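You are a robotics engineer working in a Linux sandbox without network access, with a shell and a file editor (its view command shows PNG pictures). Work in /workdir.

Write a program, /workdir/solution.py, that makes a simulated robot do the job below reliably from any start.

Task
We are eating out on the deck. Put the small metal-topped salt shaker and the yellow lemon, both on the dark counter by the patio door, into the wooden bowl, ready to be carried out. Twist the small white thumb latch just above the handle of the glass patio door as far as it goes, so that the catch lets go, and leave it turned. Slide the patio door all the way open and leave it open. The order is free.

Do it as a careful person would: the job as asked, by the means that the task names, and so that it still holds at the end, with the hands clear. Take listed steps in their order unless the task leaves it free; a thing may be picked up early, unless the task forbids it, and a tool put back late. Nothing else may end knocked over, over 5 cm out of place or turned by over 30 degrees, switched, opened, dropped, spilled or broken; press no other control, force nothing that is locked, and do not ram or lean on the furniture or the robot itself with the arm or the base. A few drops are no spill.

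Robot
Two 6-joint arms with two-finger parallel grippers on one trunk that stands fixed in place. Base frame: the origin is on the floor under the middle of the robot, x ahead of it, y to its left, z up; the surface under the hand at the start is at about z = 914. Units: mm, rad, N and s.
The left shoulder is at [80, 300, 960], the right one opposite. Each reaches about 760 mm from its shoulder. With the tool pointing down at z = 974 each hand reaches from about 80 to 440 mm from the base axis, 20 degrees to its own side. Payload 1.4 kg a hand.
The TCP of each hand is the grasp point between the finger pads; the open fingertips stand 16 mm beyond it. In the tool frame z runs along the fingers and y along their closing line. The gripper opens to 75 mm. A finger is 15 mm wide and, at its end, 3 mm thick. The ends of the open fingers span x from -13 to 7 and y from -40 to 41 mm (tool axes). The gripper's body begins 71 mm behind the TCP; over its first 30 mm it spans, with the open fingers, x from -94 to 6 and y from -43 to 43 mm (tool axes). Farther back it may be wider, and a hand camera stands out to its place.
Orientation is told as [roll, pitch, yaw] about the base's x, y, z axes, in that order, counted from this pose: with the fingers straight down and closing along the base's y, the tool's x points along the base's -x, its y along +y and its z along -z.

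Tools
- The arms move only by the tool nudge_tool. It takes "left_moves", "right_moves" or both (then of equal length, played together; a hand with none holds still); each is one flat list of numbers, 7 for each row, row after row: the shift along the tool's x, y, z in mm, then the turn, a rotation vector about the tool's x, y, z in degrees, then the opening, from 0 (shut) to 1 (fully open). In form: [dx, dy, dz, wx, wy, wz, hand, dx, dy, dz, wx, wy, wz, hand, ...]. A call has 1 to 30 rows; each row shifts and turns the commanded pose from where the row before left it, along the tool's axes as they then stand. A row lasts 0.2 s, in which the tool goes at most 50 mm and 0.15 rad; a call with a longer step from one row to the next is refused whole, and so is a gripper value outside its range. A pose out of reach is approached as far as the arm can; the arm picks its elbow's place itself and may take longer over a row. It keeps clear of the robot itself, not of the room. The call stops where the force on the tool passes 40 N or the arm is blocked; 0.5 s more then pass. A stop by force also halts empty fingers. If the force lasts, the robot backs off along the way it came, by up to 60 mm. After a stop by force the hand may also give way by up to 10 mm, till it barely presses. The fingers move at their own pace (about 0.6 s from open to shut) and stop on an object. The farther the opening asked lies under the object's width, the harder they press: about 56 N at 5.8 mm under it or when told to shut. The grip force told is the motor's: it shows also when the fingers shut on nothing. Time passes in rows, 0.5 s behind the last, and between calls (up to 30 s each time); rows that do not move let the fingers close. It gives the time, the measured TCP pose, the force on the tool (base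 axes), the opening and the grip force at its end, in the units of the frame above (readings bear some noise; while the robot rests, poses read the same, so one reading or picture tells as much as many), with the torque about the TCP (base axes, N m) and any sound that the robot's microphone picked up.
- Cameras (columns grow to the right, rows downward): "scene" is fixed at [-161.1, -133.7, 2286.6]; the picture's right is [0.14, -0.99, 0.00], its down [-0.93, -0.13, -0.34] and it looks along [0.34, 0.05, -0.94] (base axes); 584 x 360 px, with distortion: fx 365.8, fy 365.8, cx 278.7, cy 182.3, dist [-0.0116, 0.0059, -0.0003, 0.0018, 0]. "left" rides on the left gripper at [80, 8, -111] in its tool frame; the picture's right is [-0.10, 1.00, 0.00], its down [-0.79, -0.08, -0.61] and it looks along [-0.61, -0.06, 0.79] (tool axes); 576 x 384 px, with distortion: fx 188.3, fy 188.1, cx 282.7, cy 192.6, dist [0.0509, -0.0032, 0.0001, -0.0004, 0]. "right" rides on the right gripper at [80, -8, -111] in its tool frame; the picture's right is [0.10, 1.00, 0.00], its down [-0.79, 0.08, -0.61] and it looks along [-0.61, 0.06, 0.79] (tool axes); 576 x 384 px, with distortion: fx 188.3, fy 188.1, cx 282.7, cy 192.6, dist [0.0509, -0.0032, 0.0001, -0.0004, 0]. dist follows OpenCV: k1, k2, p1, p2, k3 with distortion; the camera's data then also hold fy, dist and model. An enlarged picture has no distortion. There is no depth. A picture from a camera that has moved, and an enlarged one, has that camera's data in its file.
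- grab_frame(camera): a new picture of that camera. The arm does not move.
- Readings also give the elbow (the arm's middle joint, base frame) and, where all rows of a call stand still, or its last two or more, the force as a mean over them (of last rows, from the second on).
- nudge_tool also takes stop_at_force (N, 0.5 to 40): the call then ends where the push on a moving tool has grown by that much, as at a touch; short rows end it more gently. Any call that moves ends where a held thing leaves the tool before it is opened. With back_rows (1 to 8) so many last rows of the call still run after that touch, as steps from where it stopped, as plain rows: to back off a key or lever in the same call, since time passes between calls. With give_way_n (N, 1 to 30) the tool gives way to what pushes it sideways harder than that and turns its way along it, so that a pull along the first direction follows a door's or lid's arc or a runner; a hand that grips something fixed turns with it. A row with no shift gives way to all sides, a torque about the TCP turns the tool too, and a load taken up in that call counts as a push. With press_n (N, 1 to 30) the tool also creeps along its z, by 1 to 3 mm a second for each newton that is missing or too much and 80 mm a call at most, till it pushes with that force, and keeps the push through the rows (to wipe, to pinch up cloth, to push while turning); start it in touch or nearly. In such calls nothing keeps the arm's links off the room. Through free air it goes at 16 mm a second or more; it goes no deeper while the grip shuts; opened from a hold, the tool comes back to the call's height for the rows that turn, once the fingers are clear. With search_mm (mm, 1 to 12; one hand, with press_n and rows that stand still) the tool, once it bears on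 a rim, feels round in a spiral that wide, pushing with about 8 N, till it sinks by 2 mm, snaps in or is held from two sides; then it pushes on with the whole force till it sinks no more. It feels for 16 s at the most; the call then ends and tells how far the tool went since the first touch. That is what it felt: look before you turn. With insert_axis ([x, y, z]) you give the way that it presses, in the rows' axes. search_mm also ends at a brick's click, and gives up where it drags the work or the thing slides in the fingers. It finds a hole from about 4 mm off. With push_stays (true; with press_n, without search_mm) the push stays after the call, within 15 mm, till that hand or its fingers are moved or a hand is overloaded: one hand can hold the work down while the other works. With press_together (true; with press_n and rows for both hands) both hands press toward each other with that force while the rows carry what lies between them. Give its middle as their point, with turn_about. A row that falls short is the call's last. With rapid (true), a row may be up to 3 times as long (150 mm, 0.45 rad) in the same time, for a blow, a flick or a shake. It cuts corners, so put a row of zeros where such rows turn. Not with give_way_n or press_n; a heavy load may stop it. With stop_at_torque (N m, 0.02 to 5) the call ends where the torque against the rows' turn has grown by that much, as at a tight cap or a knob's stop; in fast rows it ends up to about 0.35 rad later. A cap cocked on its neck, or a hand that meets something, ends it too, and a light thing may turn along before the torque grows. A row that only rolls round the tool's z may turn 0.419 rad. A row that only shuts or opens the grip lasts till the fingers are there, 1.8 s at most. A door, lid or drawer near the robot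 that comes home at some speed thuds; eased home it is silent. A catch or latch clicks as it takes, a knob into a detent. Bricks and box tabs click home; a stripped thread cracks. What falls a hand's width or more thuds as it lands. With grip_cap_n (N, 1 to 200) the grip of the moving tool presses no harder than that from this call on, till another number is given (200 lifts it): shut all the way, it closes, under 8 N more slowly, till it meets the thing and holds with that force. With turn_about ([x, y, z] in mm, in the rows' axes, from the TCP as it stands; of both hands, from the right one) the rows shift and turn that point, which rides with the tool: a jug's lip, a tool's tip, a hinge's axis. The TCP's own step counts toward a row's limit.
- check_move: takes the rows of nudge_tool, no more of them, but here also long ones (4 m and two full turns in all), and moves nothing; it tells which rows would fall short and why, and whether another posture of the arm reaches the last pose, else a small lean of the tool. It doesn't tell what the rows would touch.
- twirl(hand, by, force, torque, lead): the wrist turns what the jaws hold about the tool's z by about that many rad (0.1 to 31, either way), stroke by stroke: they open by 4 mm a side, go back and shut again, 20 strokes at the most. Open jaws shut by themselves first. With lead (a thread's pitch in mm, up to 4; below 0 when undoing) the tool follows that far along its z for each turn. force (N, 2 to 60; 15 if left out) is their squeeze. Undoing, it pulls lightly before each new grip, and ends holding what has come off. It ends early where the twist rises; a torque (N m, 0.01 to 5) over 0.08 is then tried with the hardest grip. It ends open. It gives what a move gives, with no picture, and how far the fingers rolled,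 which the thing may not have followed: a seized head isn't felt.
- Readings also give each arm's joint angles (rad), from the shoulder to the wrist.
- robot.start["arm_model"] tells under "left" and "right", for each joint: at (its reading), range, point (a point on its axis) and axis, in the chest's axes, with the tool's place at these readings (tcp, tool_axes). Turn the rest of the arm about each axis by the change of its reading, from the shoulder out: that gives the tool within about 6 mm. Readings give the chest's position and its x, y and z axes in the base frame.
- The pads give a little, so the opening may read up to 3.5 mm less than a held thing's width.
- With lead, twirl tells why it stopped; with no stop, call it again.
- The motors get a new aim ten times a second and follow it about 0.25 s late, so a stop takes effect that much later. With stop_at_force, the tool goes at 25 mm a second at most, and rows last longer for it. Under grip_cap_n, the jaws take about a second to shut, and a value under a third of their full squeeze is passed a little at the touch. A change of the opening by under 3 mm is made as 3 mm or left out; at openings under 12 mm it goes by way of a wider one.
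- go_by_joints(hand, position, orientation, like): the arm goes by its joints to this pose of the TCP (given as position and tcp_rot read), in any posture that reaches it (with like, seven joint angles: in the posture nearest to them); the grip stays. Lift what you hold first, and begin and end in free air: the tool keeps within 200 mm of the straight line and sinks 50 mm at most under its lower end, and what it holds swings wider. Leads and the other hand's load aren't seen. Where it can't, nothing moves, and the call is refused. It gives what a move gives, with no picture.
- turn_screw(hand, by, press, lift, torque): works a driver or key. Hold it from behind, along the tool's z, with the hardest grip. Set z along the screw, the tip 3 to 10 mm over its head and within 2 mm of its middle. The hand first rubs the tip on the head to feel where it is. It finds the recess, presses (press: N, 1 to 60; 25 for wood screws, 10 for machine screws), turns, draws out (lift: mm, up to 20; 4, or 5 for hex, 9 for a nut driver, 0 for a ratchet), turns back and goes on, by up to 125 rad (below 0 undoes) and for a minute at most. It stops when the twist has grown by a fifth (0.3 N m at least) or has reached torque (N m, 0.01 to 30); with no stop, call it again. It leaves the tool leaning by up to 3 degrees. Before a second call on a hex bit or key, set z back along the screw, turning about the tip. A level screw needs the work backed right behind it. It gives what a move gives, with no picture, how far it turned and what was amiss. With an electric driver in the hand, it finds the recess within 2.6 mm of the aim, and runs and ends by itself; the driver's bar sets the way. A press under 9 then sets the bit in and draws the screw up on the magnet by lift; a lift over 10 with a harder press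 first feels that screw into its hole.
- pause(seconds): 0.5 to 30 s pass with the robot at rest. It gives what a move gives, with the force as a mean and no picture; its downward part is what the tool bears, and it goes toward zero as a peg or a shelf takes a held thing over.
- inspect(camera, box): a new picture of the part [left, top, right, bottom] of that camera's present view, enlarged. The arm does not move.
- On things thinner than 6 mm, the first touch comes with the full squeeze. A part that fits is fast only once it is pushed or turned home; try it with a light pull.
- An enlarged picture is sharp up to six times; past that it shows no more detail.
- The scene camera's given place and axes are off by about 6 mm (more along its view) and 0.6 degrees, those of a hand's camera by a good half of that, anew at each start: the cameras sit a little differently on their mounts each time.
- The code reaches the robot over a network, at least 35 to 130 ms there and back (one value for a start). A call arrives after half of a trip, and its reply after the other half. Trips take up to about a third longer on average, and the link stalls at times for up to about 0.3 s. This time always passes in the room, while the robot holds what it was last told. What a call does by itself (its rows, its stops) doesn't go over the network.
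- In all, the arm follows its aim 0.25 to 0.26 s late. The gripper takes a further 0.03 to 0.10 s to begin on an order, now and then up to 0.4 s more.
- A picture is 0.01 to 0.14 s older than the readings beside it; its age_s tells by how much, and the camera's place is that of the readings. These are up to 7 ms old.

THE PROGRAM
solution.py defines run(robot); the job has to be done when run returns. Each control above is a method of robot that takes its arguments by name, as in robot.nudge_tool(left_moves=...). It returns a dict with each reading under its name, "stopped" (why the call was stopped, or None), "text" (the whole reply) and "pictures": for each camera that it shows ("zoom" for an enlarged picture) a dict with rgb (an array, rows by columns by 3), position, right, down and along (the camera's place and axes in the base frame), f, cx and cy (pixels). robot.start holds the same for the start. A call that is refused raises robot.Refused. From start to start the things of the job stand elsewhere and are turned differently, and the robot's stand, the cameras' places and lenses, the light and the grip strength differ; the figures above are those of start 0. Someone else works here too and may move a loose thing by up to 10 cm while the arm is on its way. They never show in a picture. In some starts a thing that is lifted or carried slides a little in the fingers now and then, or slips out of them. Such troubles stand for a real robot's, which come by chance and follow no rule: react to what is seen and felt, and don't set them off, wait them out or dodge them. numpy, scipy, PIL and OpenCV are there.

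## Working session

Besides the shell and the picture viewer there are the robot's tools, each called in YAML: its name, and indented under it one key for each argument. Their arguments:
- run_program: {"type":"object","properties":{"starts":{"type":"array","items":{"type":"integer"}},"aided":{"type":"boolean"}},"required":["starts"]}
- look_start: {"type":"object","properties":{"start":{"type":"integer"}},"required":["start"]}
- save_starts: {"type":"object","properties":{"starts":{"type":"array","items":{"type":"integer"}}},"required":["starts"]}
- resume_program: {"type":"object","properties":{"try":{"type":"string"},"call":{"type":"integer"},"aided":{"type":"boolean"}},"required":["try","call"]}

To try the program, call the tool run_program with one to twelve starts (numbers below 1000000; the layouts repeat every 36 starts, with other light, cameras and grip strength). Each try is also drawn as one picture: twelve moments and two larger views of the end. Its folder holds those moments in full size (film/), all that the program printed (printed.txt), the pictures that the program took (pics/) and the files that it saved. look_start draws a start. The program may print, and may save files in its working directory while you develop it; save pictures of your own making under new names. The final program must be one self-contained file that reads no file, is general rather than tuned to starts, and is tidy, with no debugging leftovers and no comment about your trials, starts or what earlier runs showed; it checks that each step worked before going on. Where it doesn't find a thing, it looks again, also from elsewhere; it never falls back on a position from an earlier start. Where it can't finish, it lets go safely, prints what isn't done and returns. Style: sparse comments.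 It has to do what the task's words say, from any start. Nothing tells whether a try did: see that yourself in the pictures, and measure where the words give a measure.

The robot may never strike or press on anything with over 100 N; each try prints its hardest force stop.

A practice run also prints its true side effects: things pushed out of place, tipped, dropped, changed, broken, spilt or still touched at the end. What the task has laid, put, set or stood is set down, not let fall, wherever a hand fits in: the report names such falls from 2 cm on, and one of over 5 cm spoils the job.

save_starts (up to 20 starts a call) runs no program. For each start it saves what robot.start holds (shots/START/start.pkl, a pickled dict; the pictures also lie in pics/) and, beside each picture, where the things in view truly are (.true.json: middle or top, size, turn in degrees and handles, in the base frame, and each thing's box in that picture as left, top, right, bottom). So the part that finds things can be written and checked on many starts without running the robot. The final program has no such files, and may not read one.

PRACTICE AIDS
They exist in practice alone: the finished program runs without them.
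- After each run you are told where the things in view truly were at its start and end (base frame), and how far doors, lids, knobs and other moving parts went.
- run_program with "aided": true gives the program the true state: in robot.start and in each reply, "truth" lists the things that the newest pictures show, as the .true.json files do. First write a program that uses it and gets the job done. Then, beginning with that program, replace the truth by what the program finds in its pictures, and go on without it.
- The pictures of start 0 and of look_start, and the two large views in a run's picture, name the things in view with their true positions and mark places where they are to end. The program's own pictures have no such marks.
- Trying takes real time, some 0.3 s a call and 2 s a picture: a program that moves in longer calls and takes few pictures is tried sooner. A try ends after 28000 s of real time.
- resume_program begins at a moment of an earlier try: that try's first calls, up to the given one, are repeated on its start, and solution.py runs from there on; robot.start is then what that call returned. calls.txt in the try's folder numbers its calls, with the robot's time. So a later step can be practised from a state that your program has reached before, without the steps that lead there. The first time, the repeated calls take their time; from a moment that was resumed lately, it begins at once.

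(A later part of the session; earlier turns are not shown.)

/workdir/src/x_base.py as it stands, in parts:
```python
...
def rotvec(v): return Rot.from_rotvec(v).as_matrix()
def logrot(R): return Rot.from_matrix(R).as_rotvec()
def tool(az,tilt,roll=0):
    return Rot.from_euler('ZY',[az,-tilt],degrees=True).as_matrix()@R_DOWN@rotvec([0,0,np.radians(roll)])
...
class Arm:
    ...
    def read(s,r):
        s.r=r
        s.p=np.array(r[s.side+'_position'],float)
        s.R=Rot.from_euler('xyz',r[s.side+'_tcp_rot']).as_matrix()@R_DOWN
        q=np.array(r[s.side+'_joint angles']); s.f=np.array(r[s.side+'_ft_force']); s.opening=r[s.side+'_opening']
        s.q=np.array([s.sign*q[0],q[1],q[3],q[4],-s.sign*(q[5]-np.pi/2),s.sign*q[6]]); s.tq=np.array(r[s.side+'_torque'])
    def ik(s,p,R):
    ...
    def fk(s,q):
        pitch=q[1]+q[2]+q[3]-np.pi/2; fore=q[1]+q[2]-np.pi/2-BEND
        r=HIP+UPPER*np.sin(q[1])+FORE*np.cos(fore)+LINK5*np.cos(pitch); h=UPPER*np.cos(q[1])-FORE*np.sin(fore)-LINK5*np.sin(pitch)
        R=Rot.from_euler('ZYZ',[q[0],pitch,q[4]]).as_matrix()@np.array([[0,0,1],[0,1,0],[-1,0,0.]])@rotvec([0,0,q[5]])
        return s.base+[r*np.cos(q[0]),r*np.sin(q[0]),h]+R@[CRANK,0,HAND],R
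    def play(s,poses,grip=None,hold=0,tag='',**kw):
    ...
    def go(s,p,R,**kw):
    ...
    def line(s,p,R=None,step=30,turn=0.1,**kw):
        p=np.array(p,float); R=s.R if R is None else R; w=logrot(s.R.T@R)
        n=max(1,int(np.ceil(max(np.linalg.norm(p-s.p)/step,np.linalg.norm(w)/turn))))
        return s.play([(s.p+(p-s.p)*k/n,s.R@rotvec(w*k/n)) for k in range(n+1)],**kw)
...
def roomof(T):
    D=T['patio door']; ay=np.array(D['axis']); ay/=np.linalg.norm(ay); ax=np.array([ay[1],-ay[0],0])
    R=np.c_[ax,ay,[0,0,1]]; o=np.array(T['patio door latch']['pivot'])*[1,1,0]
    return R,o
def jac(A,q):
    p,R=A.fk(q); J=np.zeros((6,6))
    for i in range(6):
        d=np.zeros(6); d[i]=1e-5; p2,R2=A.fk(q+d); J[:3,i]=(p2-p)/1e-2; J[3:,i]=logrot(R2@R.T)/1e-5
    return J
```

resume_program:
  try: "011_start4"
  call: 31
  aided: true

```text
start 4: the program ran to its end; ended at 53 s after 4 calls; force stops 0; side effects: patio door is still touched; patio door was not taken as far as it goes; picture: runs/022_start4/film.png
truly, at the start (base frame, mm): salt shaker middle [383.0, -540.0, 958.0], turned -157.0 degrees; wooden bowl middle [166.0, -670.0, 970.0], turned 48.0 degrees; lemon middle [413.0, -734.0, 942.0], turned -18.0 degrees; patio door latch middle [671.0, -102.0, 1132.0], turned to -0.0 degrees (shut 0.0, open 50.0); patio door middle [698.0, 297.0, 993.0], slid to 0.0 (shut 0.0, open 740.0)
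truly, at the end (base frame, mm): salt shaker middle [383.0, -540.0, 958.0], turned -157.0 degrees; wooden bowl middle [166.0, -670.0, 970.0], turned 48.0 degrees; lemon middle [413.0, -734.0, 942.0], turned -18.0 degrees; patio door latch middle [671.0, -105.0, 1141.0], turned to 50.0 degrees (shut 0.0, open 50.0); patio door middle [698.0, 297.0, 993.0], slid to -0.0 (shut 0.0, open 740.0)
truly, parts that move: patio door latch turns from 0 (shut) to 50 (open) degrees: -0 at the start, -0 to 50 on the way, 50 at the end; patio door slides from 0 (shut) to 740 (open) mm: 0 at the start, 0 to 0 on the way, -0 at the end
press l 45.4 p [631.3 -74.1 982.3] err [62.3 48.4  1.8] [-0.3 -3.7 25.6] f [ 1.1  0.5 -1. ] tq [0.05 0.   0.52] op 13.7 56.7 stops so far: 1 stopped in row 30 (left hand): the arm was blocked (hand on something outside); the commanded pose is now the measured one
   dur 7.2 mean [27.2   7.87 -1.28] -21.50080613668524 -1.021463856285182
press l 53.1 p [625.9 -82.9 982.4] err [53.7 48.9  2.1] [ 0.8 -2.1 14.6] f [-5.2 29.2 -0.1] tq [-1.   -0.81 -0.19] op 13.7 57.2 stops so far: 1
   dur 6.6 mean [-5.01 27.53 -0.28] -20.270086859947526 -21.562179042048566
```

```bash
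cd /workdir; cat > src/x4.py <<'E'
def run(robot):
    L=Arm(robot,'left'); L.grip=0
    K=np.array([80,80,80,10,10,10.]); R0=L.R.copy()
    for i,(Fy,a) in enumerate([(26,0.8),(26,0.4),(26,0.2)]):
        r=robot.pause(seconds=0.5); L.read(r); f=np.array(r['left_mean force'])
        p=L.p.copy(); qc=L.q+jac(L,L.q).T@-np.r_[f,L.tq]/K
        def cmd(s,a):
            q=L.ik(p+[0,s,0],R0); F=np.array([0.6*np.clip((p[1]+s-300)/300,-1,1)*Fy,Fy,0]); return q+a*jac(L,q)[:3].T@F/K
        qs=[qc+(cmd(0,1)-qc)*b for b in (0,0.33,0.66,1)]; s=0
        for k in range(24): s+=a*(k+1); qs.append(cmd(s,1))
        qs+=[cmd(s,b) for b in (0.75,0.5,0.25)]
        print('lag0',L.fk(cmd(0,1))[0]-p)
        r=L.play([L.fk(x) for x in qs],tag=f'{i} s{s:.0f}')
        print('   moved',L.p-p)
        if L.p[1]>330: break
E
cat src/x_base.py src/x4.py > solution.py
```

```text
(no output)
```

resume_program:
  try: "017_start4"
  call: 35
  aided: true

```text
start 4: the program ran to its end; ended at 67 s after 6 calls; force stops 0; side effects: patio door is still touched; patio door was not taken as far as it goes; picture: runs/023_start4/film.png
truly, at the start (base frame, mm): salt shaker middle [383.0, -540.0, 958.0], turned -157.0 degrees; wooden bowl middle [166.0, -670.0, 970.0], turned 48.0 degrees; lemon middle [413.0, -734.0, 942.0], turned -18.0 degrees; patio door latch middle [671.0, -102.0, 1132.0], turned to -0.0 degrees (shut 0.0, open 50.0); patio door middle [698.0, 297.0, 993.0], slid to 0.0 (shut 0.0, open 740.0)
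truly, at the end (base frame, mm): salt shaker middle [383.0, -540.0, 958.0], turned -157.0 degrees; wooden bowl middle [166.0, -670.0, 970.0], turned 48.0 degrees; lemon middle [413.0, -734.0, 942.0], turned -18.0 degrees; patio door latch middle [671.0, 105.0, 1141.0], turned to 50.0 degrees (shut 0.0, open 50.0); patio door middle [698.0, 508.0, 993.0], slid to 210.6 (shut 0.0, open 740.0)
truly, parts that move: patio door latch turns from 0 (shut) to 50 (open) degrees: -0 at the start, -0 to 50 on the way, 50 at the end; patio door slides from 0 (shut) to 740 (open) mm: 0 at the start, 0 to 210.6 on the way, 210.6 at the end
lag0 [ 16.88  85.57 -21.8 ]
0 s240 l 58.0 p [625.8 136.9 980.4] err [  -8.2 -199.7   -2.1] [-0.8  1.5 -8. ] f [-10.5   1.3   1.5] tq [-0.1  -0.36  0.65] op 14.0 57.4 stops so far: 1 stopped in row 19 (left hand): the arm was blocked (hand on something outside); the commanded pose is now the measured one
   moved [-1.  70.6 -0.5]
lag0 [ 20.29  99.04 -12.34]
1 s120 l 62.3 p [626.8 143.  980.9] err [  -5.7 -140.1   -0.5] [-0.5  0.5 -3.5] f [-1.7 -1.9  0.1] tq [-0.4  -0.41  0.58] op 14.0 56.8 stops so far: 2 stopped in row 13 (left hand): the arm was blocked (hand on something outside); the commanded pose is now the measured one
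   moved [1.7 8.7 0.2]
lag0 [ 20.55 101.11 -11.18]
2 s60 l 66.9 p [626.7 145.2 980.6] err [ -7.2 -84.3   0.5] [-0.3 -0.  -2.9] f [-6.  -0.9  0.3] tq [-0.53 -0.49  0.46] op 14.0 57.2 stops so far: 3 stopped in row 15 (left hand): the arm was blocked (hand on something outside); the commanded pose is now the measured one
   moved [ 0.1  2.9 -0.2]
```

```bash
cd /workdir; tail -3 runs/023_start4/calls.txt; cat > src/x4.py <<'E'
def run(robot):
    L=Arm(robot,'left'); L.grip=0
    K=np.array([80,80,80,10,10,10.]); R0=L.R.copy()
    r=robot.pause(seconds=0.5); L.read(r); f=np.array(r['left_mean force'])
    qc=L.q+jac(L,L.q).T@-np.r_[f,L.tq]/K; q0=L.q.copy(); J=jac(L,q0); y0=L.p[1]
    for F in [10,20,24,26,27,28,29,30,31,32,33,34,35,36]:
        qn=q0+J[:3].T@[-3,F,0]/K; n=2 if F<22 else 1
        r=L.play([L.fk(qc+(qn-qc)*k/n) for k in range(n+1)],hold=4,tag=f'F{F}'); qc=qn
        m=np.array(r.get('left_mean force',[0,0,0]))
        print('   lag %.0f'%np.linalg.norm(L.fk(qc)[0]-L.p),'dq',(qc-L.q).round(3).tolist(),'mean',m,'moved %.1f'%(L.p[1]-y0))
        if r['stopped']: break
E
cat src/x_base.py src/x4.py > solution.py
```

```text
39 62.3 s nudge_tool
40 63.4 s pause
41 66.9 s nudge_tool
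```

resume_program:
  try: "023_start4"
  call: 41
  aided: true

```text
start 4: the program ran to its end; ended at 78 s after 7 calls; force stops 0; side effects: patio door is still touched; patio door was not taken as far as it goes; picture: runs/024_start4/film.png
truly, at the start (base frame, mm): salt shaker middle [383.0, -540.0, 958.0], turned -157.0 degrees; wooden bowl middle [166.0, -670.0, 970.0], turned 48.0 degrees; lemon middle [413.0, -734.0, 942.0], turned -18.0 degrees; patio door latch middle [671.0, -102.0, 1132.0], turned to -0.0 degrees (shut 0.0, open 50.0); patio door middle [698.0, 297.0, 993.0], slid to 0.0 (shut 0.0, open 740.0)
truly, at the end (base frame, mm): salt shaker middle [383.0, -540.0, 958.0], turned -157.0 degrees; wooden bowl middle [166.0, -670.0, 970.0], turned 48.0 degrees; lemon middle [413.0, -734.0, 942.0], turned -18.0 degrees; patio door latch middle [671.0, 106.0, 1141.0], turned to 50.0 degrees (shut 0.0, open 50.0); patio door middle [698.0, 508.0, 993.0], slid to 210.9 (shut 0.0, open 740.0)
truly, parts that move: patio door latch turns from 0 (shut) to 50 (open) degrees: -0 at the start, -0 to 50 on the way, 50 at the end; patio door slides from 0 (shut) to 740 (open) mm: 0 at the start, 0 to 210.9 on the way, 210.9 at the end
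F10 l 69.8 p [627.5 147.  980.8] err [ -9.8 -36.1   3.4] [-0.1 -0.7 -4.7] f [ 6.5 -8.7 -0.2] tq [0.12 0.03 0.2 ] op 14.0 56.7 stops so far: 3
   lag 38 dq [0.059, -0.001, 0.006, 0.012, 0.021, 0.005] mean [ 6.13 -9.22  0.25] moved 2.6
F20 l 71.7 p [629.4 151.  980.8] err [-24.6 -80.4   3.8] [ -0.7   0.1 -12.1] f [  3.8 -18.7   0.3] tq [0.44 0.06 0.31] op 14.0 57.2 stops so far: 3
   lag 84 dq [0.125, -0.001, 0.009, 0.01, 0.087, 0.022] mean [  3.06 -18.21  -0.03] moved 6.6
F24 l 73.3 p [630.  152.2 980.7] err [-29.5 -99.3   3.8] [ -0.9   0.4 -15. ] f [  3.6 -20.5   0.4] tq [0.42 0.08 0.21] op 14.0 57.0 stops so far: 3
   lag 104 dq [0.15, -0.003, 0.009, 0.01, 0.113, 0.029] mean [  3.55 -21.27   0.33] moved 7.8
F26 l 74.9 p [630.  153.1 980.7] err [ -31.9 -108.5    3.9] [ -1.1   0.6 -16.5] f [  0.7 -23.7   0.6] tq [0.36 0.   0.4 ] op 14.0 57.3 stops so far: 3
   lag 113 dq [0.164, -0.003, 0.009, 0.009, 0.126, 0.032] mean [  1.36 -23.94  -0.16] moved 8.7
F27 l 76.5 p [630.2 153.5 980.8] err [ -32.8 -113.2    4.1] [ -1.2   0.7 -17.2] f [  3.3 -24.4   0.2] tq [ 0.07 -0.19  0.28] op 14.0 57.4 stops so far: 3
   lag 118 dq [0.169, -0.003, 0.009, 0.009, 0.131, 0.034] mean [  3.51 -24.02  -0.27] moved 9.1
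F28 l 78.1 p [626.5 145.2 980.7] err [ -37.6 -126.6    4. ] [ -1.4   0.8 -19.5] f [-1.1 -3.2 -0.4] tq [-0.28 -0.33  0.67] op 14.0 57.2 stops so far: 4 stopped in row 4 (left hand): the arm was blocked (hand on something outside); the commanded pose is now the measured one
   lag 132 dq [0.19, -0.003, 0.007, 0.014, 0.149, 0.041] mean [ -0.88 -25.76   0.02] moved 0.8
```

```bash
cd /workdir
cat > src/x5.py <<'E'
K=np.array([80,80,80,10,10,10.])
def quiet(f,*a,**k):
    import io,contextlib
    with contextlib.redirect_stdout(io.StringIO()): return f(*a,**k)
def latch(robot,A,Rr,o):
    piv=o+[0,0,1140]; yaw=np.degrees(np.arctan2(Rr[1,0],Rr[0,0])); R=tool(yaw,90)
    if A.p[1]<-450:
        az=np.degrees(A.q[0]); A.line(A.p+[0,0,95],tool(az,35,np.degrees(A.q[5])))
    az=np.degrees(A.q[0]); A.go(A.base+[380*np.cos(A.q[0]),380*np.sin(A.q[0]),160],tool(az,60),grip=0.38)
    A.go(piv+Rr@[-70,0,-18],R); A.line(piv+Rr@[-45,0,-18],R); A.line(piv+Rr@[-35,0,-18],R)
    A.line(piv+Rr@[0,0,-18],R,step=4,stop_at_force=10); d=Rr.T@(A.p-piv)
    A.play([(A.p,A.R)],grip=0,hold=4); op=A.opening
    p0,R0=A.p.copy(),A.R.copy(); pv=p0+[0,0,18]
    def at(a):
        Q=rotvec(-np.radians(a)*Rr[:,0]); return pv+Q@(p0-pv),Q@R0
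    r=A.play([at(a) for a in range(0,61,5)]); roll=np.degrees(logrot(A.R@R0.T))@Rr[:,0]; tq=A.tq@Rr[:,0]
    A.play([at(60),at(55),at(52)]); A.play([(A.p,A.R)],grip=0.38,hold=3)
    A.line(A.p-70*Rr[:,0]); A.go(piv+Rr@[-130,0,-20],R)
    if A.side=='right': A.go([400,-300,1100],tool(0,60,0))
    return d,op,roll,tq,'click' in r['text']
def run(robot):
    T={t['name']:t for t in robot.start['truth']}
    A=Arm(robot,'right'); L=Arm(robot,'left'); Rr,o=roomof(T)
    print('latch',quiet(latch,robot,A,Rr,o))
    h=o+[-49,35,982]; R=tool(-60,90)
    quiet(L.go,[450,200,1050],tool(-30,70),grip=0.55)
    quiet(L.go,h-70*R[:,2]-[20,0,0],R); quiet(L.line,h-40*R[:,2],R)
    quiet(L.line,h+14*R[:,2],R,step=8,stop_at_force=15)
    r=quiet(L.play,[(L.p,L.R)],grip=0,hold=6); print('grip',L.opening)
    f=np.array(r['left_mean force']); qc=L.q+jac(L,L.q).T@-np.r_[f,L.tq]/K; y0=L.p[1]
    for F in [8,14,17,20,22,24,26,28,30,32,34]:
        qn=L.q+jac(L,L.q)[:3].T@[-0.5*F,F,0]/K; n=2; y=L.p[1]
        r=quiet(L.play,[L.fk(qc+(qn-qc)*k/n) for k in range(n+1)],hold=4); qc=qn
        m=np.array(r.get('left_mean force',[0,0,0]))
        print(F,'lag %.0f'%np.linalg.norm(L.fk(qc)[0]-L.p),m.round(0),'d %.1f'%(L.p[1]-y),(r['stopped'] or '')[:60],end=' | ')
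        if r['stopped'] or L.p[1]-y0>30: break
E
cat src/x_base.py src/x5.py > solution.py
```

```text
(no output)
```

run_program:
  starts: [0,2,9,10,12,13,25,27,35,40]
  aided: true

```text
start 0: the program ran to its end; ended at 56 s after 29 calls; force stops 1, the hardest at 40 N; side effects: patio door is still touched; patio door was not taken as far as it goes; picture: runs/025_start0/film.png
truly, at the start (base frame, mm): salt shaker middle [359.0, -577.0, 958.0], turned -38.0 degrees; wooden bowl middle [131.0, -691.0, 970.0], turned 84.0 degrees; lemon middle [406.0, -753.0, 942.0], turned -28.0 degrees; patio door latch middle [621.0, -102.0, 1132.0], turned to -0.0 degrees (shut 0.0, open 50.0); patio door middle [648.0, 297.0, 993.0], slid to 0.0 (shut 0.0, open 740.0); tumbler middle [300.0, -818.0, 960.0], turned -90.0 degrees; top counter drawer middle [203.0, -827.0, 802.0], slid to 0.0 (shut 0.0, open 400.0)
truly, at the end (base frame, mm): salt shaker middle [359.0, -577.0, 958.0], turned -38.0 degrees; wooden bowl middle [131.0, -691.0, 970.0], turned 84.0 degrees; lemon middle [406.0, -753.0, 942.0], turned -28.0 degrees; patio door latch middle [621.0, -99.0, 1132.0], turned to 0.0 degrees (shut 0.0, open 50.0); patio door middle [648.0, 300.0, 993.0], slid to 3.0 (shut 0.0, open 740.0)
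truly, parts that move: patio door latch turns from 0 (shut) to 50 (open) degrees: -0 at the start, -0 to -0 on the way, 0 at the end; patio door slides from 0 (shut) to 740 (open) mm: 0 at the start, 0 to 3 on the way, 3 at the end; top counter drawer slides from 0 (shut) to 400 (open) mm: 0 at the start, 0 to 0 on the way, 0 at the end
latch (array([ -58.8, -102.1,  -12.8]), 0.0, np.float64(-59.125191659923715), np.float64(0.03), False)
grip 14.5
8 lag 23 [ 1. -4.  0.] d 3.8  | 14 lag 44 [  2. -10.   0.] d 1.6  | 17 lag 55 [  1. -12.   1.] d 0.7  | 20 lag 67 [  3. -16.   0.] d 0.9  | 22 lag 73 [  4. -17.  -0.] d 0.8  | 24 lag 79 [  6. -20.   0.] d 0.5  | 26 lag 86 [  7. -22.   1.] d 0.5  | 28 lag 92 [  6. -22.   1.] d 1.1  | 30 lag 97 [  7. -24.   1.] d 2.5  | 32 lag 103 [  8. -26.   1.] d 0.6  | 34 lag 109 [  9. -29.   1.] d 0.5  |

start 2: the program ran to its end; ended at 39 s after 22 calls; force stops 1, the hardest at 40 N; side effects: patio door is still touched; patio door was not taken as far as it goes; picture: runs/025_start2/film.png
truly, at the start (base frame, mm): salt shaker middle [431.0, -607.0, 958.0], turned -53.0 degrees; wooden bowl middle [187.0, -656.0, 970.0], turned 88.0 degrees; lemon middle [476.0, -781.0, 942.0], turned 85.0 degrees; patio door latch middle [721.0, -152.0, 1132.0], turned to -0.0 degrees (shut 0.0, open 50.0); patio door middle [748.0, 247.0, 993.0], slid to 0.0 (shut 0.0, open 740.0)
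truly, at the end (base frame, mm): salt shaker middle [431.0, -607.0, 958.0], turned -53.0 degrees; wooden bowl middle [187.0, -656.0, 970.0], turned 88.0 degrees; lemon middle [476.0, -781.0, 942.0], turned 85.0 degrees; patio door latch middle [721.0, -152.0, 1141.0], turned to 50.0 degrees (shut 0.0, open 50.0); patio door middle [748.0, 251.0, 993.0], slid to 3.4 (shut 0.0, open 740.0)
truly, parts that move: patio door latch turns from 0 (shut) to 50 (open) degrees: -0 at the start, -0 to 50 on the way, 50 at the end; patio door slides from 0 (shut) to 740 (open) mm: 0 at the start, 0 to 3.4 on the way, 3.4 at the end
latch (array([-18.3,   0.5, -14.3]), 11.9, np.float64(-51.53280522765271), np.float64(1.4), True)
grip 15.8
8 lag 28 [ 6. -9.  0.] d 6.0  | 14 lag 62 [ -1. -11.   0.] d 2.7  | 17 lag 79 [  7. -17.  -0.] d 2.1  | 20 lag 93 [ 17. -24.   0.] d 1.7  | 22 lag 110 [ 27. -31.   1.] d -2.8 stopped in row 4 (left hand): the force on the tool passed i |

start 9: the program ran to its end; ended at 48 s after 28 calls; force stops 0; side effects: patio door is still touched; patio door was not taken as far as it goes; picture: runs/025_start9/film.png
truly, at the start (base frame, mm): salt shaker middle [405.0, -635.0, 958.0], turned 87.0 degrees; wooden bowl middle [185.0, -666.0, 970.0], turned -115.0 degrees; lemon middle [438.0, -712.0, 942.0], turned 14.0 degrees; patio door latch middle [671.0, -152.0, 1132.0], turned to -0.0 degrees (shut 0.0, open 50.0); patio door middle [698.0, 247.0, 993.0], slid to 0.0 (shut 0.0, open 740.0)
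truly, at the end (base frame, mm): salt shaker middle [405.0, -635.0, 958.0], turned 87.0 degrees; wooden bowl middle [185.0, -666.0, 970.0], turned -115.0 degrees; lemon middle [438.0, -712.0, 942.0], turned 14.0 degrees; patio door latch middle [671.0, -137.0, 1141.0], turned to 49.5 degrees (shut 0.0, open 50.0); patio door middle [698.0, 266.0, 993.0], slid to 18.5 (shut 0.0, open 740.0)
truly, parts that move: patio door latch turns from 0 (shut) to 50 (open) degrees: -0 at the start, -0 to 49.8 on the way, 49.5 at the end; patio door slides from 0 (shut) to 740 (open) mm: 0 at the start, 0 to 18.5 on the way, 18.5 at the end
latch (array([-32.8,  -1. , -18.5]), 11.9, np.float64(-50.520369275570644), np.float64(1.51), True)
grip 13.6
8 lag 24 [-3. -2.  0.] d 4.0  | 14 lag 49 [-0. -8.  1.] d 1.9  | 17 lag 61 [  1. -11.   1.] d 1.2  | 20 lag 74 [  0. -13.   1.] d 1.1  | 22 lag 80 [ -1. -14.   1.] d 1.2  | 24 lag 87 [ -2. -14.   0.] d 0.5  | 26 lag 94 [ -2. -15.   0.] d 0.7  | 28 lag 100 [ -3. -17.   0.] d 0.6  | 30 lag 105 [ -2. -19.   0.] d 1.2  | 32 lag 111 [  3. -21.   2.] d 2.9  | 34 lag 112 [ -1. -20.   2.] d 7.6  |

start 10: the program ran to its end; ended at 50 s after 28 calls; force stops 0; side effects: patio door is still touched; patio door was not taken as far as it goes; picture: runs/025_start10/film.png
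truly, at the start (base frame, mm): salt shaker middle [427.0, -575.0, 958.0], turned 115.0 degrees; wooden bowl middle [160.0, -658.0, 970.0], turned 13.0 degrees; lemon middle [351.0, -738.0, 942.0], turned 111.0 degrees; patio door latch middle [671.0, -102.0, 1132.0], turned to -0.0 degrees (shut 0.0, open 50.0); patio door middle [698.0, 297.0, 993.0], slid to 0.0 (shut 0.0, open 740.0)
truly, at the end (base frame, mm): salt shaker middle [427.0, -575.0, 958.0], turned 115.0 degrees; wooden bowl middle [160.0, -658.0, 970.0], turned 13.0 degrees; lemon middle [351.0, -738.0, 942.0], turned 111.0 degrees; patio door latch middle [671.0, -95.0, 1141.0], turned to 49.9 degrees (shut 0.0, open 50.0); patio door middle [698.0, 308.0, 993.0], slid to 10.8 (shut 0.0, open 740.0)
truly, parts that move: patio door latch turns from 0 (shut) to 50 (open) degrees: -0 at the start, -0 to 50 on the way, 49.9 at the end; patio door slides from 0 (shut) to 740 (open) mm: 0 at the start, 0 to 10.8 on the way, 10.8 at the end
latch (array([-19.3,   1.1, -16.2]), 12.1, np.float64(-49.32626788813242), np.float64(1.69), True)
grip 14.9
8 lag 26 [-1. -4.  0.] d 1.9  | 14 lag 47 [ -1. -10.   0.] d 2.0  | 17 lag 58 [  5. -14.   1.] d 0.9  | 20 lag 68 [  3. -16.   0.] d 1.0  | 22 lag 76 [  4. -18.   1.] d 0.9  | 24 lag 84 [  2. -18.   0.] d 0.9  | 26 lag 90 [  3. -21.  -0.] d 1.0  | 28 lag 98 [  6. -23.   0.] d 0.7  | 30 lag 104 [  7. -25.   1.] d 1.6  | 32 lag 109 [  6. -25.   0.] d 3.4  | 34 lag 114 [  4. -24.   1.] d 6.7  |

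start 12: the program ran to its end; ended at 49 s after 28 calls; force stops 0; side effects: patio door is still touched; patio door was not taken as far as it goes; picture: runs/025_start12/film.png
truly, at the start (base frame, mm): salt shaker middle [439.0, -492.0, 958.0], turned -73.0 degrees; wooden bowl middle [231.0, -661.0, 970.0], turned -15.0 degrees; lemon middle [466.0, -701.0, 942.0], turned -145.0 degrees; patio door latch middle [671.0, -102.0, 1132.0], turned to -0.0 degrees (shut 0.0, open 50.0); patio door middle [698.0, 297.0, 993.0], slid to 0.0 (shut 0.0, open 740.0)
truly, at the end (base frame, mm): salt shaker middle [439.0, -492.0, 958.0], turned -73.0 degrees; wooden bowl middle [231.0, -661.0, 970.0], turned -15.0 degrees; lemon middle [466.0, -701.0, 942.0], turned -145.0 degrees; patio door latch middle [671.0, -85.0, 1141.0], turned to 50.0 degrees (shut 0.0, open 50.0); patio door middle [698.0, 317.0, 993.0], slid to 20.1 (shut 0.0, open 740.0)
truly, parts that move: patio door latch turns from 0 (shut) to 50 (open) degrees: -0 at the start, -0 to 50 on the way, 50 at the end; patio door slides from 0 (shut) to 740 (open) mm: 0 at the start, 0 to 20.1 on the way, 20.1 at the end
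latch (array([-26.7,   0.7, -18.4]), 11.9, np.float64(-52.73169389825462), np.float64(0.86), True)
grip 14.2
8 lag 25 [ 3. -6.  0.] d 2.5  | 14 lag 47 [  2. -11.   0.] d 1.9  | 17 lag 58 [  2. -13.   0.] d 1.5  | 20 lag 70 [  3. -16.   0.] d 0.9  | 22 lag 77 [  7. -20.   0.] d 0.9  | 24 lag 84 [  6. -21.   0.] d 0.8  | 26 lag 90 [  9. -23.   0.] d 0.8  | 28 lag 97 [  7. -24.  -0.] d 1.6  | 30 lag 102 [  7. -24.   0.] d 3.1  | 32 lag 107 [  6. -24.   1.] d 6.4  | 34 lag 110 [  2. -22.   1.] d 10.3  |

start 13: the program ran to its end; ended at 43 s after 24 calls; force stops 1, the hardest at 40 N; side effects: patio door is still touched; patio door was not taken as far as it goes; picture: runs/025_start13/film.png
truly, at the start (base frame, mm): salt shaker middle [461.0, -554.0, 958.0], turned 35.0 degrees; wooden bowl middle [206.0, -658.0, 970.0], turned -96.0 degrees; lemon middle [423.0, -718.0, 942.0], turned 162.0 degrees; patio door latch middle [721.0, -152.0, 1132.0], turned to -0.0 degrees (shut 0.0, open 50.0); patio door middle [748.0, 247.0, 993.0], slid to 0.0 (shut 0.0, open 740.0)
truly, at the end (base frame, mm): salt shaker middle [461.0, -554.0, 958.0], turned 35.0 degrees; wooden bowl middle [206.0, -658.0, 970.0], turned -96.0 degrees; lemon middle [423.0, -718.0, 942.0], turned 162.0 degrees; patio door latch middle [721.0, -155.0, 1141.0], turned to 48.8 degrees (shut 0.0, open 50.0); patio door middle [748.0, 248.0, 993.0], slid to 0.3 (shut 0.0, open 740.0)
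truly, parts that move: patio door latch turns from 0 (shut) to 50 (open) degrees: -0 at the start, -0 to 50 on the way, 48.8 at the end; patio door slides from 0 (shut) to 740 (open) mm: 0 at the start, 0 to 0.3 on the way, 0.3 at the end
latch (array([-21.7,   0.8, -15.7]), 12.0, np.float64(-51.175622360263695), np.float64(1.16), True)
grip 18.8
8 lag 30 [ 6. -7.  0.] d 4.1  | 14 lag 56 [-3. -8. -1.] d 3.1  | 17 lag 71 [-5. -9. -2.] d 1.2  | 20 lag 84 [ -7. -11.  -3.] d 0.2  | 22 lag 93 [-15.  -9.   0.] d 0.7  | 24 lag 102 [ -7. -13.   0.] d 0.8  | 26 lag 117 [-35.  -1.   0.] d -6.5 stopped in row 5 (left hand): the force on the tool passed i |

start 25: the program ran to its end; ended at 49 s after 26 calls; force stops 0; side effects: patio door is still touched; patio door was not taken as far as it goes; picture: runs/025_start25/film.png
truly, at the start (base frame, mm): salt shaker middle [433.0, -620.0, 958.0], turned 40.0 degrees; wooden bowl middle [214.0, -648.0, 970.0], turned 137.0 degrees; lemon middle [424.0, -756.0, 942.0], turned -155.0 degrees; patio door latch middle [721.0, -152.0, 1132.0], turned to -0.0 degrees (shut 0.0, open 50.0); patio door middle [748.0, 247.0, 993.0], slid to 0.0 (shut 0.0, open 740.0)
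truly, at the end (base frame, mm): salt shaker middle [433.0, -620.0, 958.0], turned 40.0 degrees; wooden bowl middle [214.0, -648.0, 970.0], turned 137.0 degrees; lemon middle [424.0, -756.0, 942.0], turned -155.0 degrees; patio door latch middle [721.0, -136.0, 1141.0], turned to 50.0 degrees (shut 0.0, open 50.0); patio door middle [748.0, 266.0, 993.0], slid to 19.2 (shut 0.0, open 740.0)
truly, parts that move: patio door latch turns from 0 (shut) to 50 (open) degrees: -0 at the start, -0 to 50 on the way, 50 at the end; patio door slides from 0 (shut) to 740 (open) mm: 0 at the start, 0 to 19.2 on the way, 19.2 at the end
latch (array([ -2.3,   2. , -18.2]), 11.8, np.float64(-51.91577809475387), np.float64(1.16), True)
grip 15.0
8 lag 26 [-2. -3.  1.] d 5.7  | 14 lag 55 [-2. -9. -0.] d 2.2  | 17 lag 69 [  4. -15.  -0.] d 1.1  | 20 lag 81 [  2. -16.   0.] d 0.9  | 22 lag 89 [  4. -18.  -0.] d 2.1  | 24 lag 98 [  6. -21.  -0.] d 2.8  | 26 lag 107 [ 10. -23.   0.] d 4.1  | 28 lag 115 [  2. -20.   0.] d 6.1  | 30 lag 123 [  9. -25.   0.] d 6.8  |

start 27: the program ran to its end; ended at 50 s after 28 calls; force stops 0; side effects: patio door is still touched; patio door was not taken as far as it goes; picture: runs/025_start27/film.png
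truly, at the start (base frame, mm): salt shaker middle [381.0, -637.0, 958.0], turned 95.0 degrees; wooden bowl middle [158.0, -678.0, 970.0], turned 133.0 degrees; lemon middle [375.0, -726.0, 942.0], turned 99.0 degrees; patio door latch middle [671.0, -102.0, 1132.0], turned to -0.0 degrees (shut 0.0, open 50.0); patio door middle [698.0, 297.0, 993.0], slid to 0.0 (shut 0.0, open 740.0)
truly, at the end (base frame, mm): salt shaker middle [381.0, -637.0, 958.0], turned 95.0 degrees; wooden bowl middle [158.0, -678.0, 970.0], turned 133.0 degrees; lemon middle [375.0, -726.0, 942.0], turned 99.0 degrees; patio door latch middle [671.0, -99.0, 1141.0], turned to 50.0 degrees (shut 0.0, open 50.0); patio door middle [698.0, 304.0, 993.0], slid to 6.4 (shut 0.0, open 740.0)
truly, parts that move: patio door latch turns from 0 (shut) to 50 (open) degrees: -0 at the start, -0 to 50 on the way, 50 at the end; patio door slides from 0 (shut) to 740 (open) mm: 0 at the start, 0 to 6.4 on the way, 6.4 at the end
latch (array([-18.7,   0.7, -16.7]), 12.0, np.float64(-51.323021765435776), np.float64(1.29), True)
grip 14.6
8 lag 24 [ 0. -5.  0.] d 3.8  | 14 lag 46 [ -1. -10.   0.] d 2.0  | 17 lag 59 [ -0. -12.   0.] d 0.9  | 20 lag 69 [  1. -15.   0.] d 1.2  | 22 lag 78 [  1. -17.  -0.] d 0.6  | 24 lag 85 [  2. -19.   0.] d 0.8  | 26 lag 92 [  5. -22.  -0.] d 0.8  | 28 lag 99 [  8. -24.  -0.] d 0.7  | 30 lag 107 [  5. -25.   0.] d 1.0  | 32 lag 112 [  5. -25.   0.] d 2.1  | 34 lag 119 [  2. -25.   0.] d 4.5  |

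start 35: the program ran to its end; ended at 51 s after 28 calls; force stops 0; side effects: patio door is still touched; patio door was not taken as far as it goes; picture: runs/025_start35/film.png
truly, at the start (base frame, mm): salt shaker middle [369.0, -636.0, 958.0], turned -155.0 degrees; wooden bowl middle [168.0, -660.0, 970.0], turned -87.0 degrees; lemon middle [408.0, -741.0, 942.0], turned -49.0 degrees; patio door latch middle [621.0, -102.0, 1132.0], turned to -0.0 degrees (shut 0.0, open 50.0); patio door middle [648.0, 297.0, 993.0], slid to 0.0 (shut 0.0, open 740.0)
truly, at the end (base frame, mm): salt shaker middle [369.0, -636.0, 958.0], turned -155.0 degrees; wooden bowl middle [168.0, -660.0, 970.0], turned -87.0 degrees; lemon middle [408.0, -741.0, 942.0], turned -49.0 degrees; patio door latch middle [621.0, -103.0, 1141.0], turned to 50.0 degrees (shut 0.0, open 50.0); patio door middle [648.0, 299.0, 993.0], slid to 2.1 (shut 0.0, open 740.0)
truly, parts that move: patio door latch turns from 0 (shut) to 50 (open) degrees: -0 at the start, -0 to 50 on the way, 50 at the end; patio door slides from 0 (shut) to 740 (open) mm: 0 at the start, 0 to 2.1 on the way, 2.1 at the end
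latch (array([-20.3,   0.7, -16.6]), 12.1, np.float64(-50.98703186539453), np.float64(1.45), True)
grip 14.4
8 lag 23 [ 2. -5.  0.] d 3.4  | 14 lag 44 [ 0. -8.  0.] d 1.6  | 17 lag 55 [  2. -13.   1.] d 0.7  | 20 lag 64 [  6. -16.   1.] d 0.9  | 22 lag 71 [  5. -17.   1.] d 0.4  | 24 lag 78 [  5. -19.   1.] d 0.5  | 26 lag 84 [  6. -21.   0.] d 0.7  | 28 lag 90 [  6. -22.   1.] d 0.5  | 30 lag 96 [  8. -24.   1.] d 0.6  | 32 lag 102 [  7. -26.   1.] d 0.5  | 34 lag 107 [  6. -26.   1.] d 2.0  |

start 40: the program ran to its end; ended at 52 s after 28 calls; force stops 0; side effects: patio door is still touched; patio door was not taken as far as it goes; picture: runs/025_start40/film.png
truly, at the start (base frame, mm): salt shaker middle [383.0, -540.0, 958.0], turned -157.0 degrees; wooden bowl middle [166.0, -670.0, 970.0], turned 48.0 degrees; lemon middle [413.0, -734.0, 942.0], turned -18.0 degrees; patio door latch middle [671.0, -102.0, 1132.0], turned to -0.0 degrees (shut 0.0, open 50.0); patio door middle [698.0, 297.0, 993.0], slid to 0.0 (shut 0.0, open 740.0)
truly, at the end (base frame, mm): salt shaker middle [383.0, -540.0, 958.0], turned -157.0 degrees; wooden bowl middle [166.0, -670.0, 970.0], turned 48.0 degrees; lemon middle [413.0, -734.0, 942.0], turned -18.0 degrees; patio door latch middle [671.0, -93.0, 1141.0], turned to 50.0 degrees (shut 0.0, open 50.0); patio door middle [698.0, 310.0, 993.0], slid to 12.8 (shut 0.0, open 740.0)
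truly, parts that move: patio door latch turns from 0 (shut) to 50 (open) degrees: -0 at the start, -0 to 50 on the way, 50 at the end; patio door slides from 0 (shut) to 740 (open) mm: 0 at the start, 0 to 12.8 on the way, 12.8 at the end
latch (array([ -8.3,  -0.1, -16. ]), 12.0, np.float64(-50.32194670531633), np.float64(1.6), True)
grip 13.8
8 lag 24 [-0. -5.  1.] d 4.2  | 14 lag 49 [-3. -7.  1.] d 2.0  | 17 lag 60 [ -3. -10.   1.] d 1.1  | 20 lag 72 [ -1. -13.   1.] d 1.2  | 22 lag 78 [ -1. -15.   1.] d 0.8  | 24 lag 83 [  2. -18.   1.] d 0.6  | 26 lag 88 [  1. -18.   1.] d 0.8  | 28 lag 93 [ -2. -19.   0.] d 0.9  | 30 lag 97 [ -1. -21.   0.] d 1.5  | 32 lag 99 [ -4. -20.   0.] d 4.4  | 34 lag 99 [  1. -23.   0.] d 9.0  |
```

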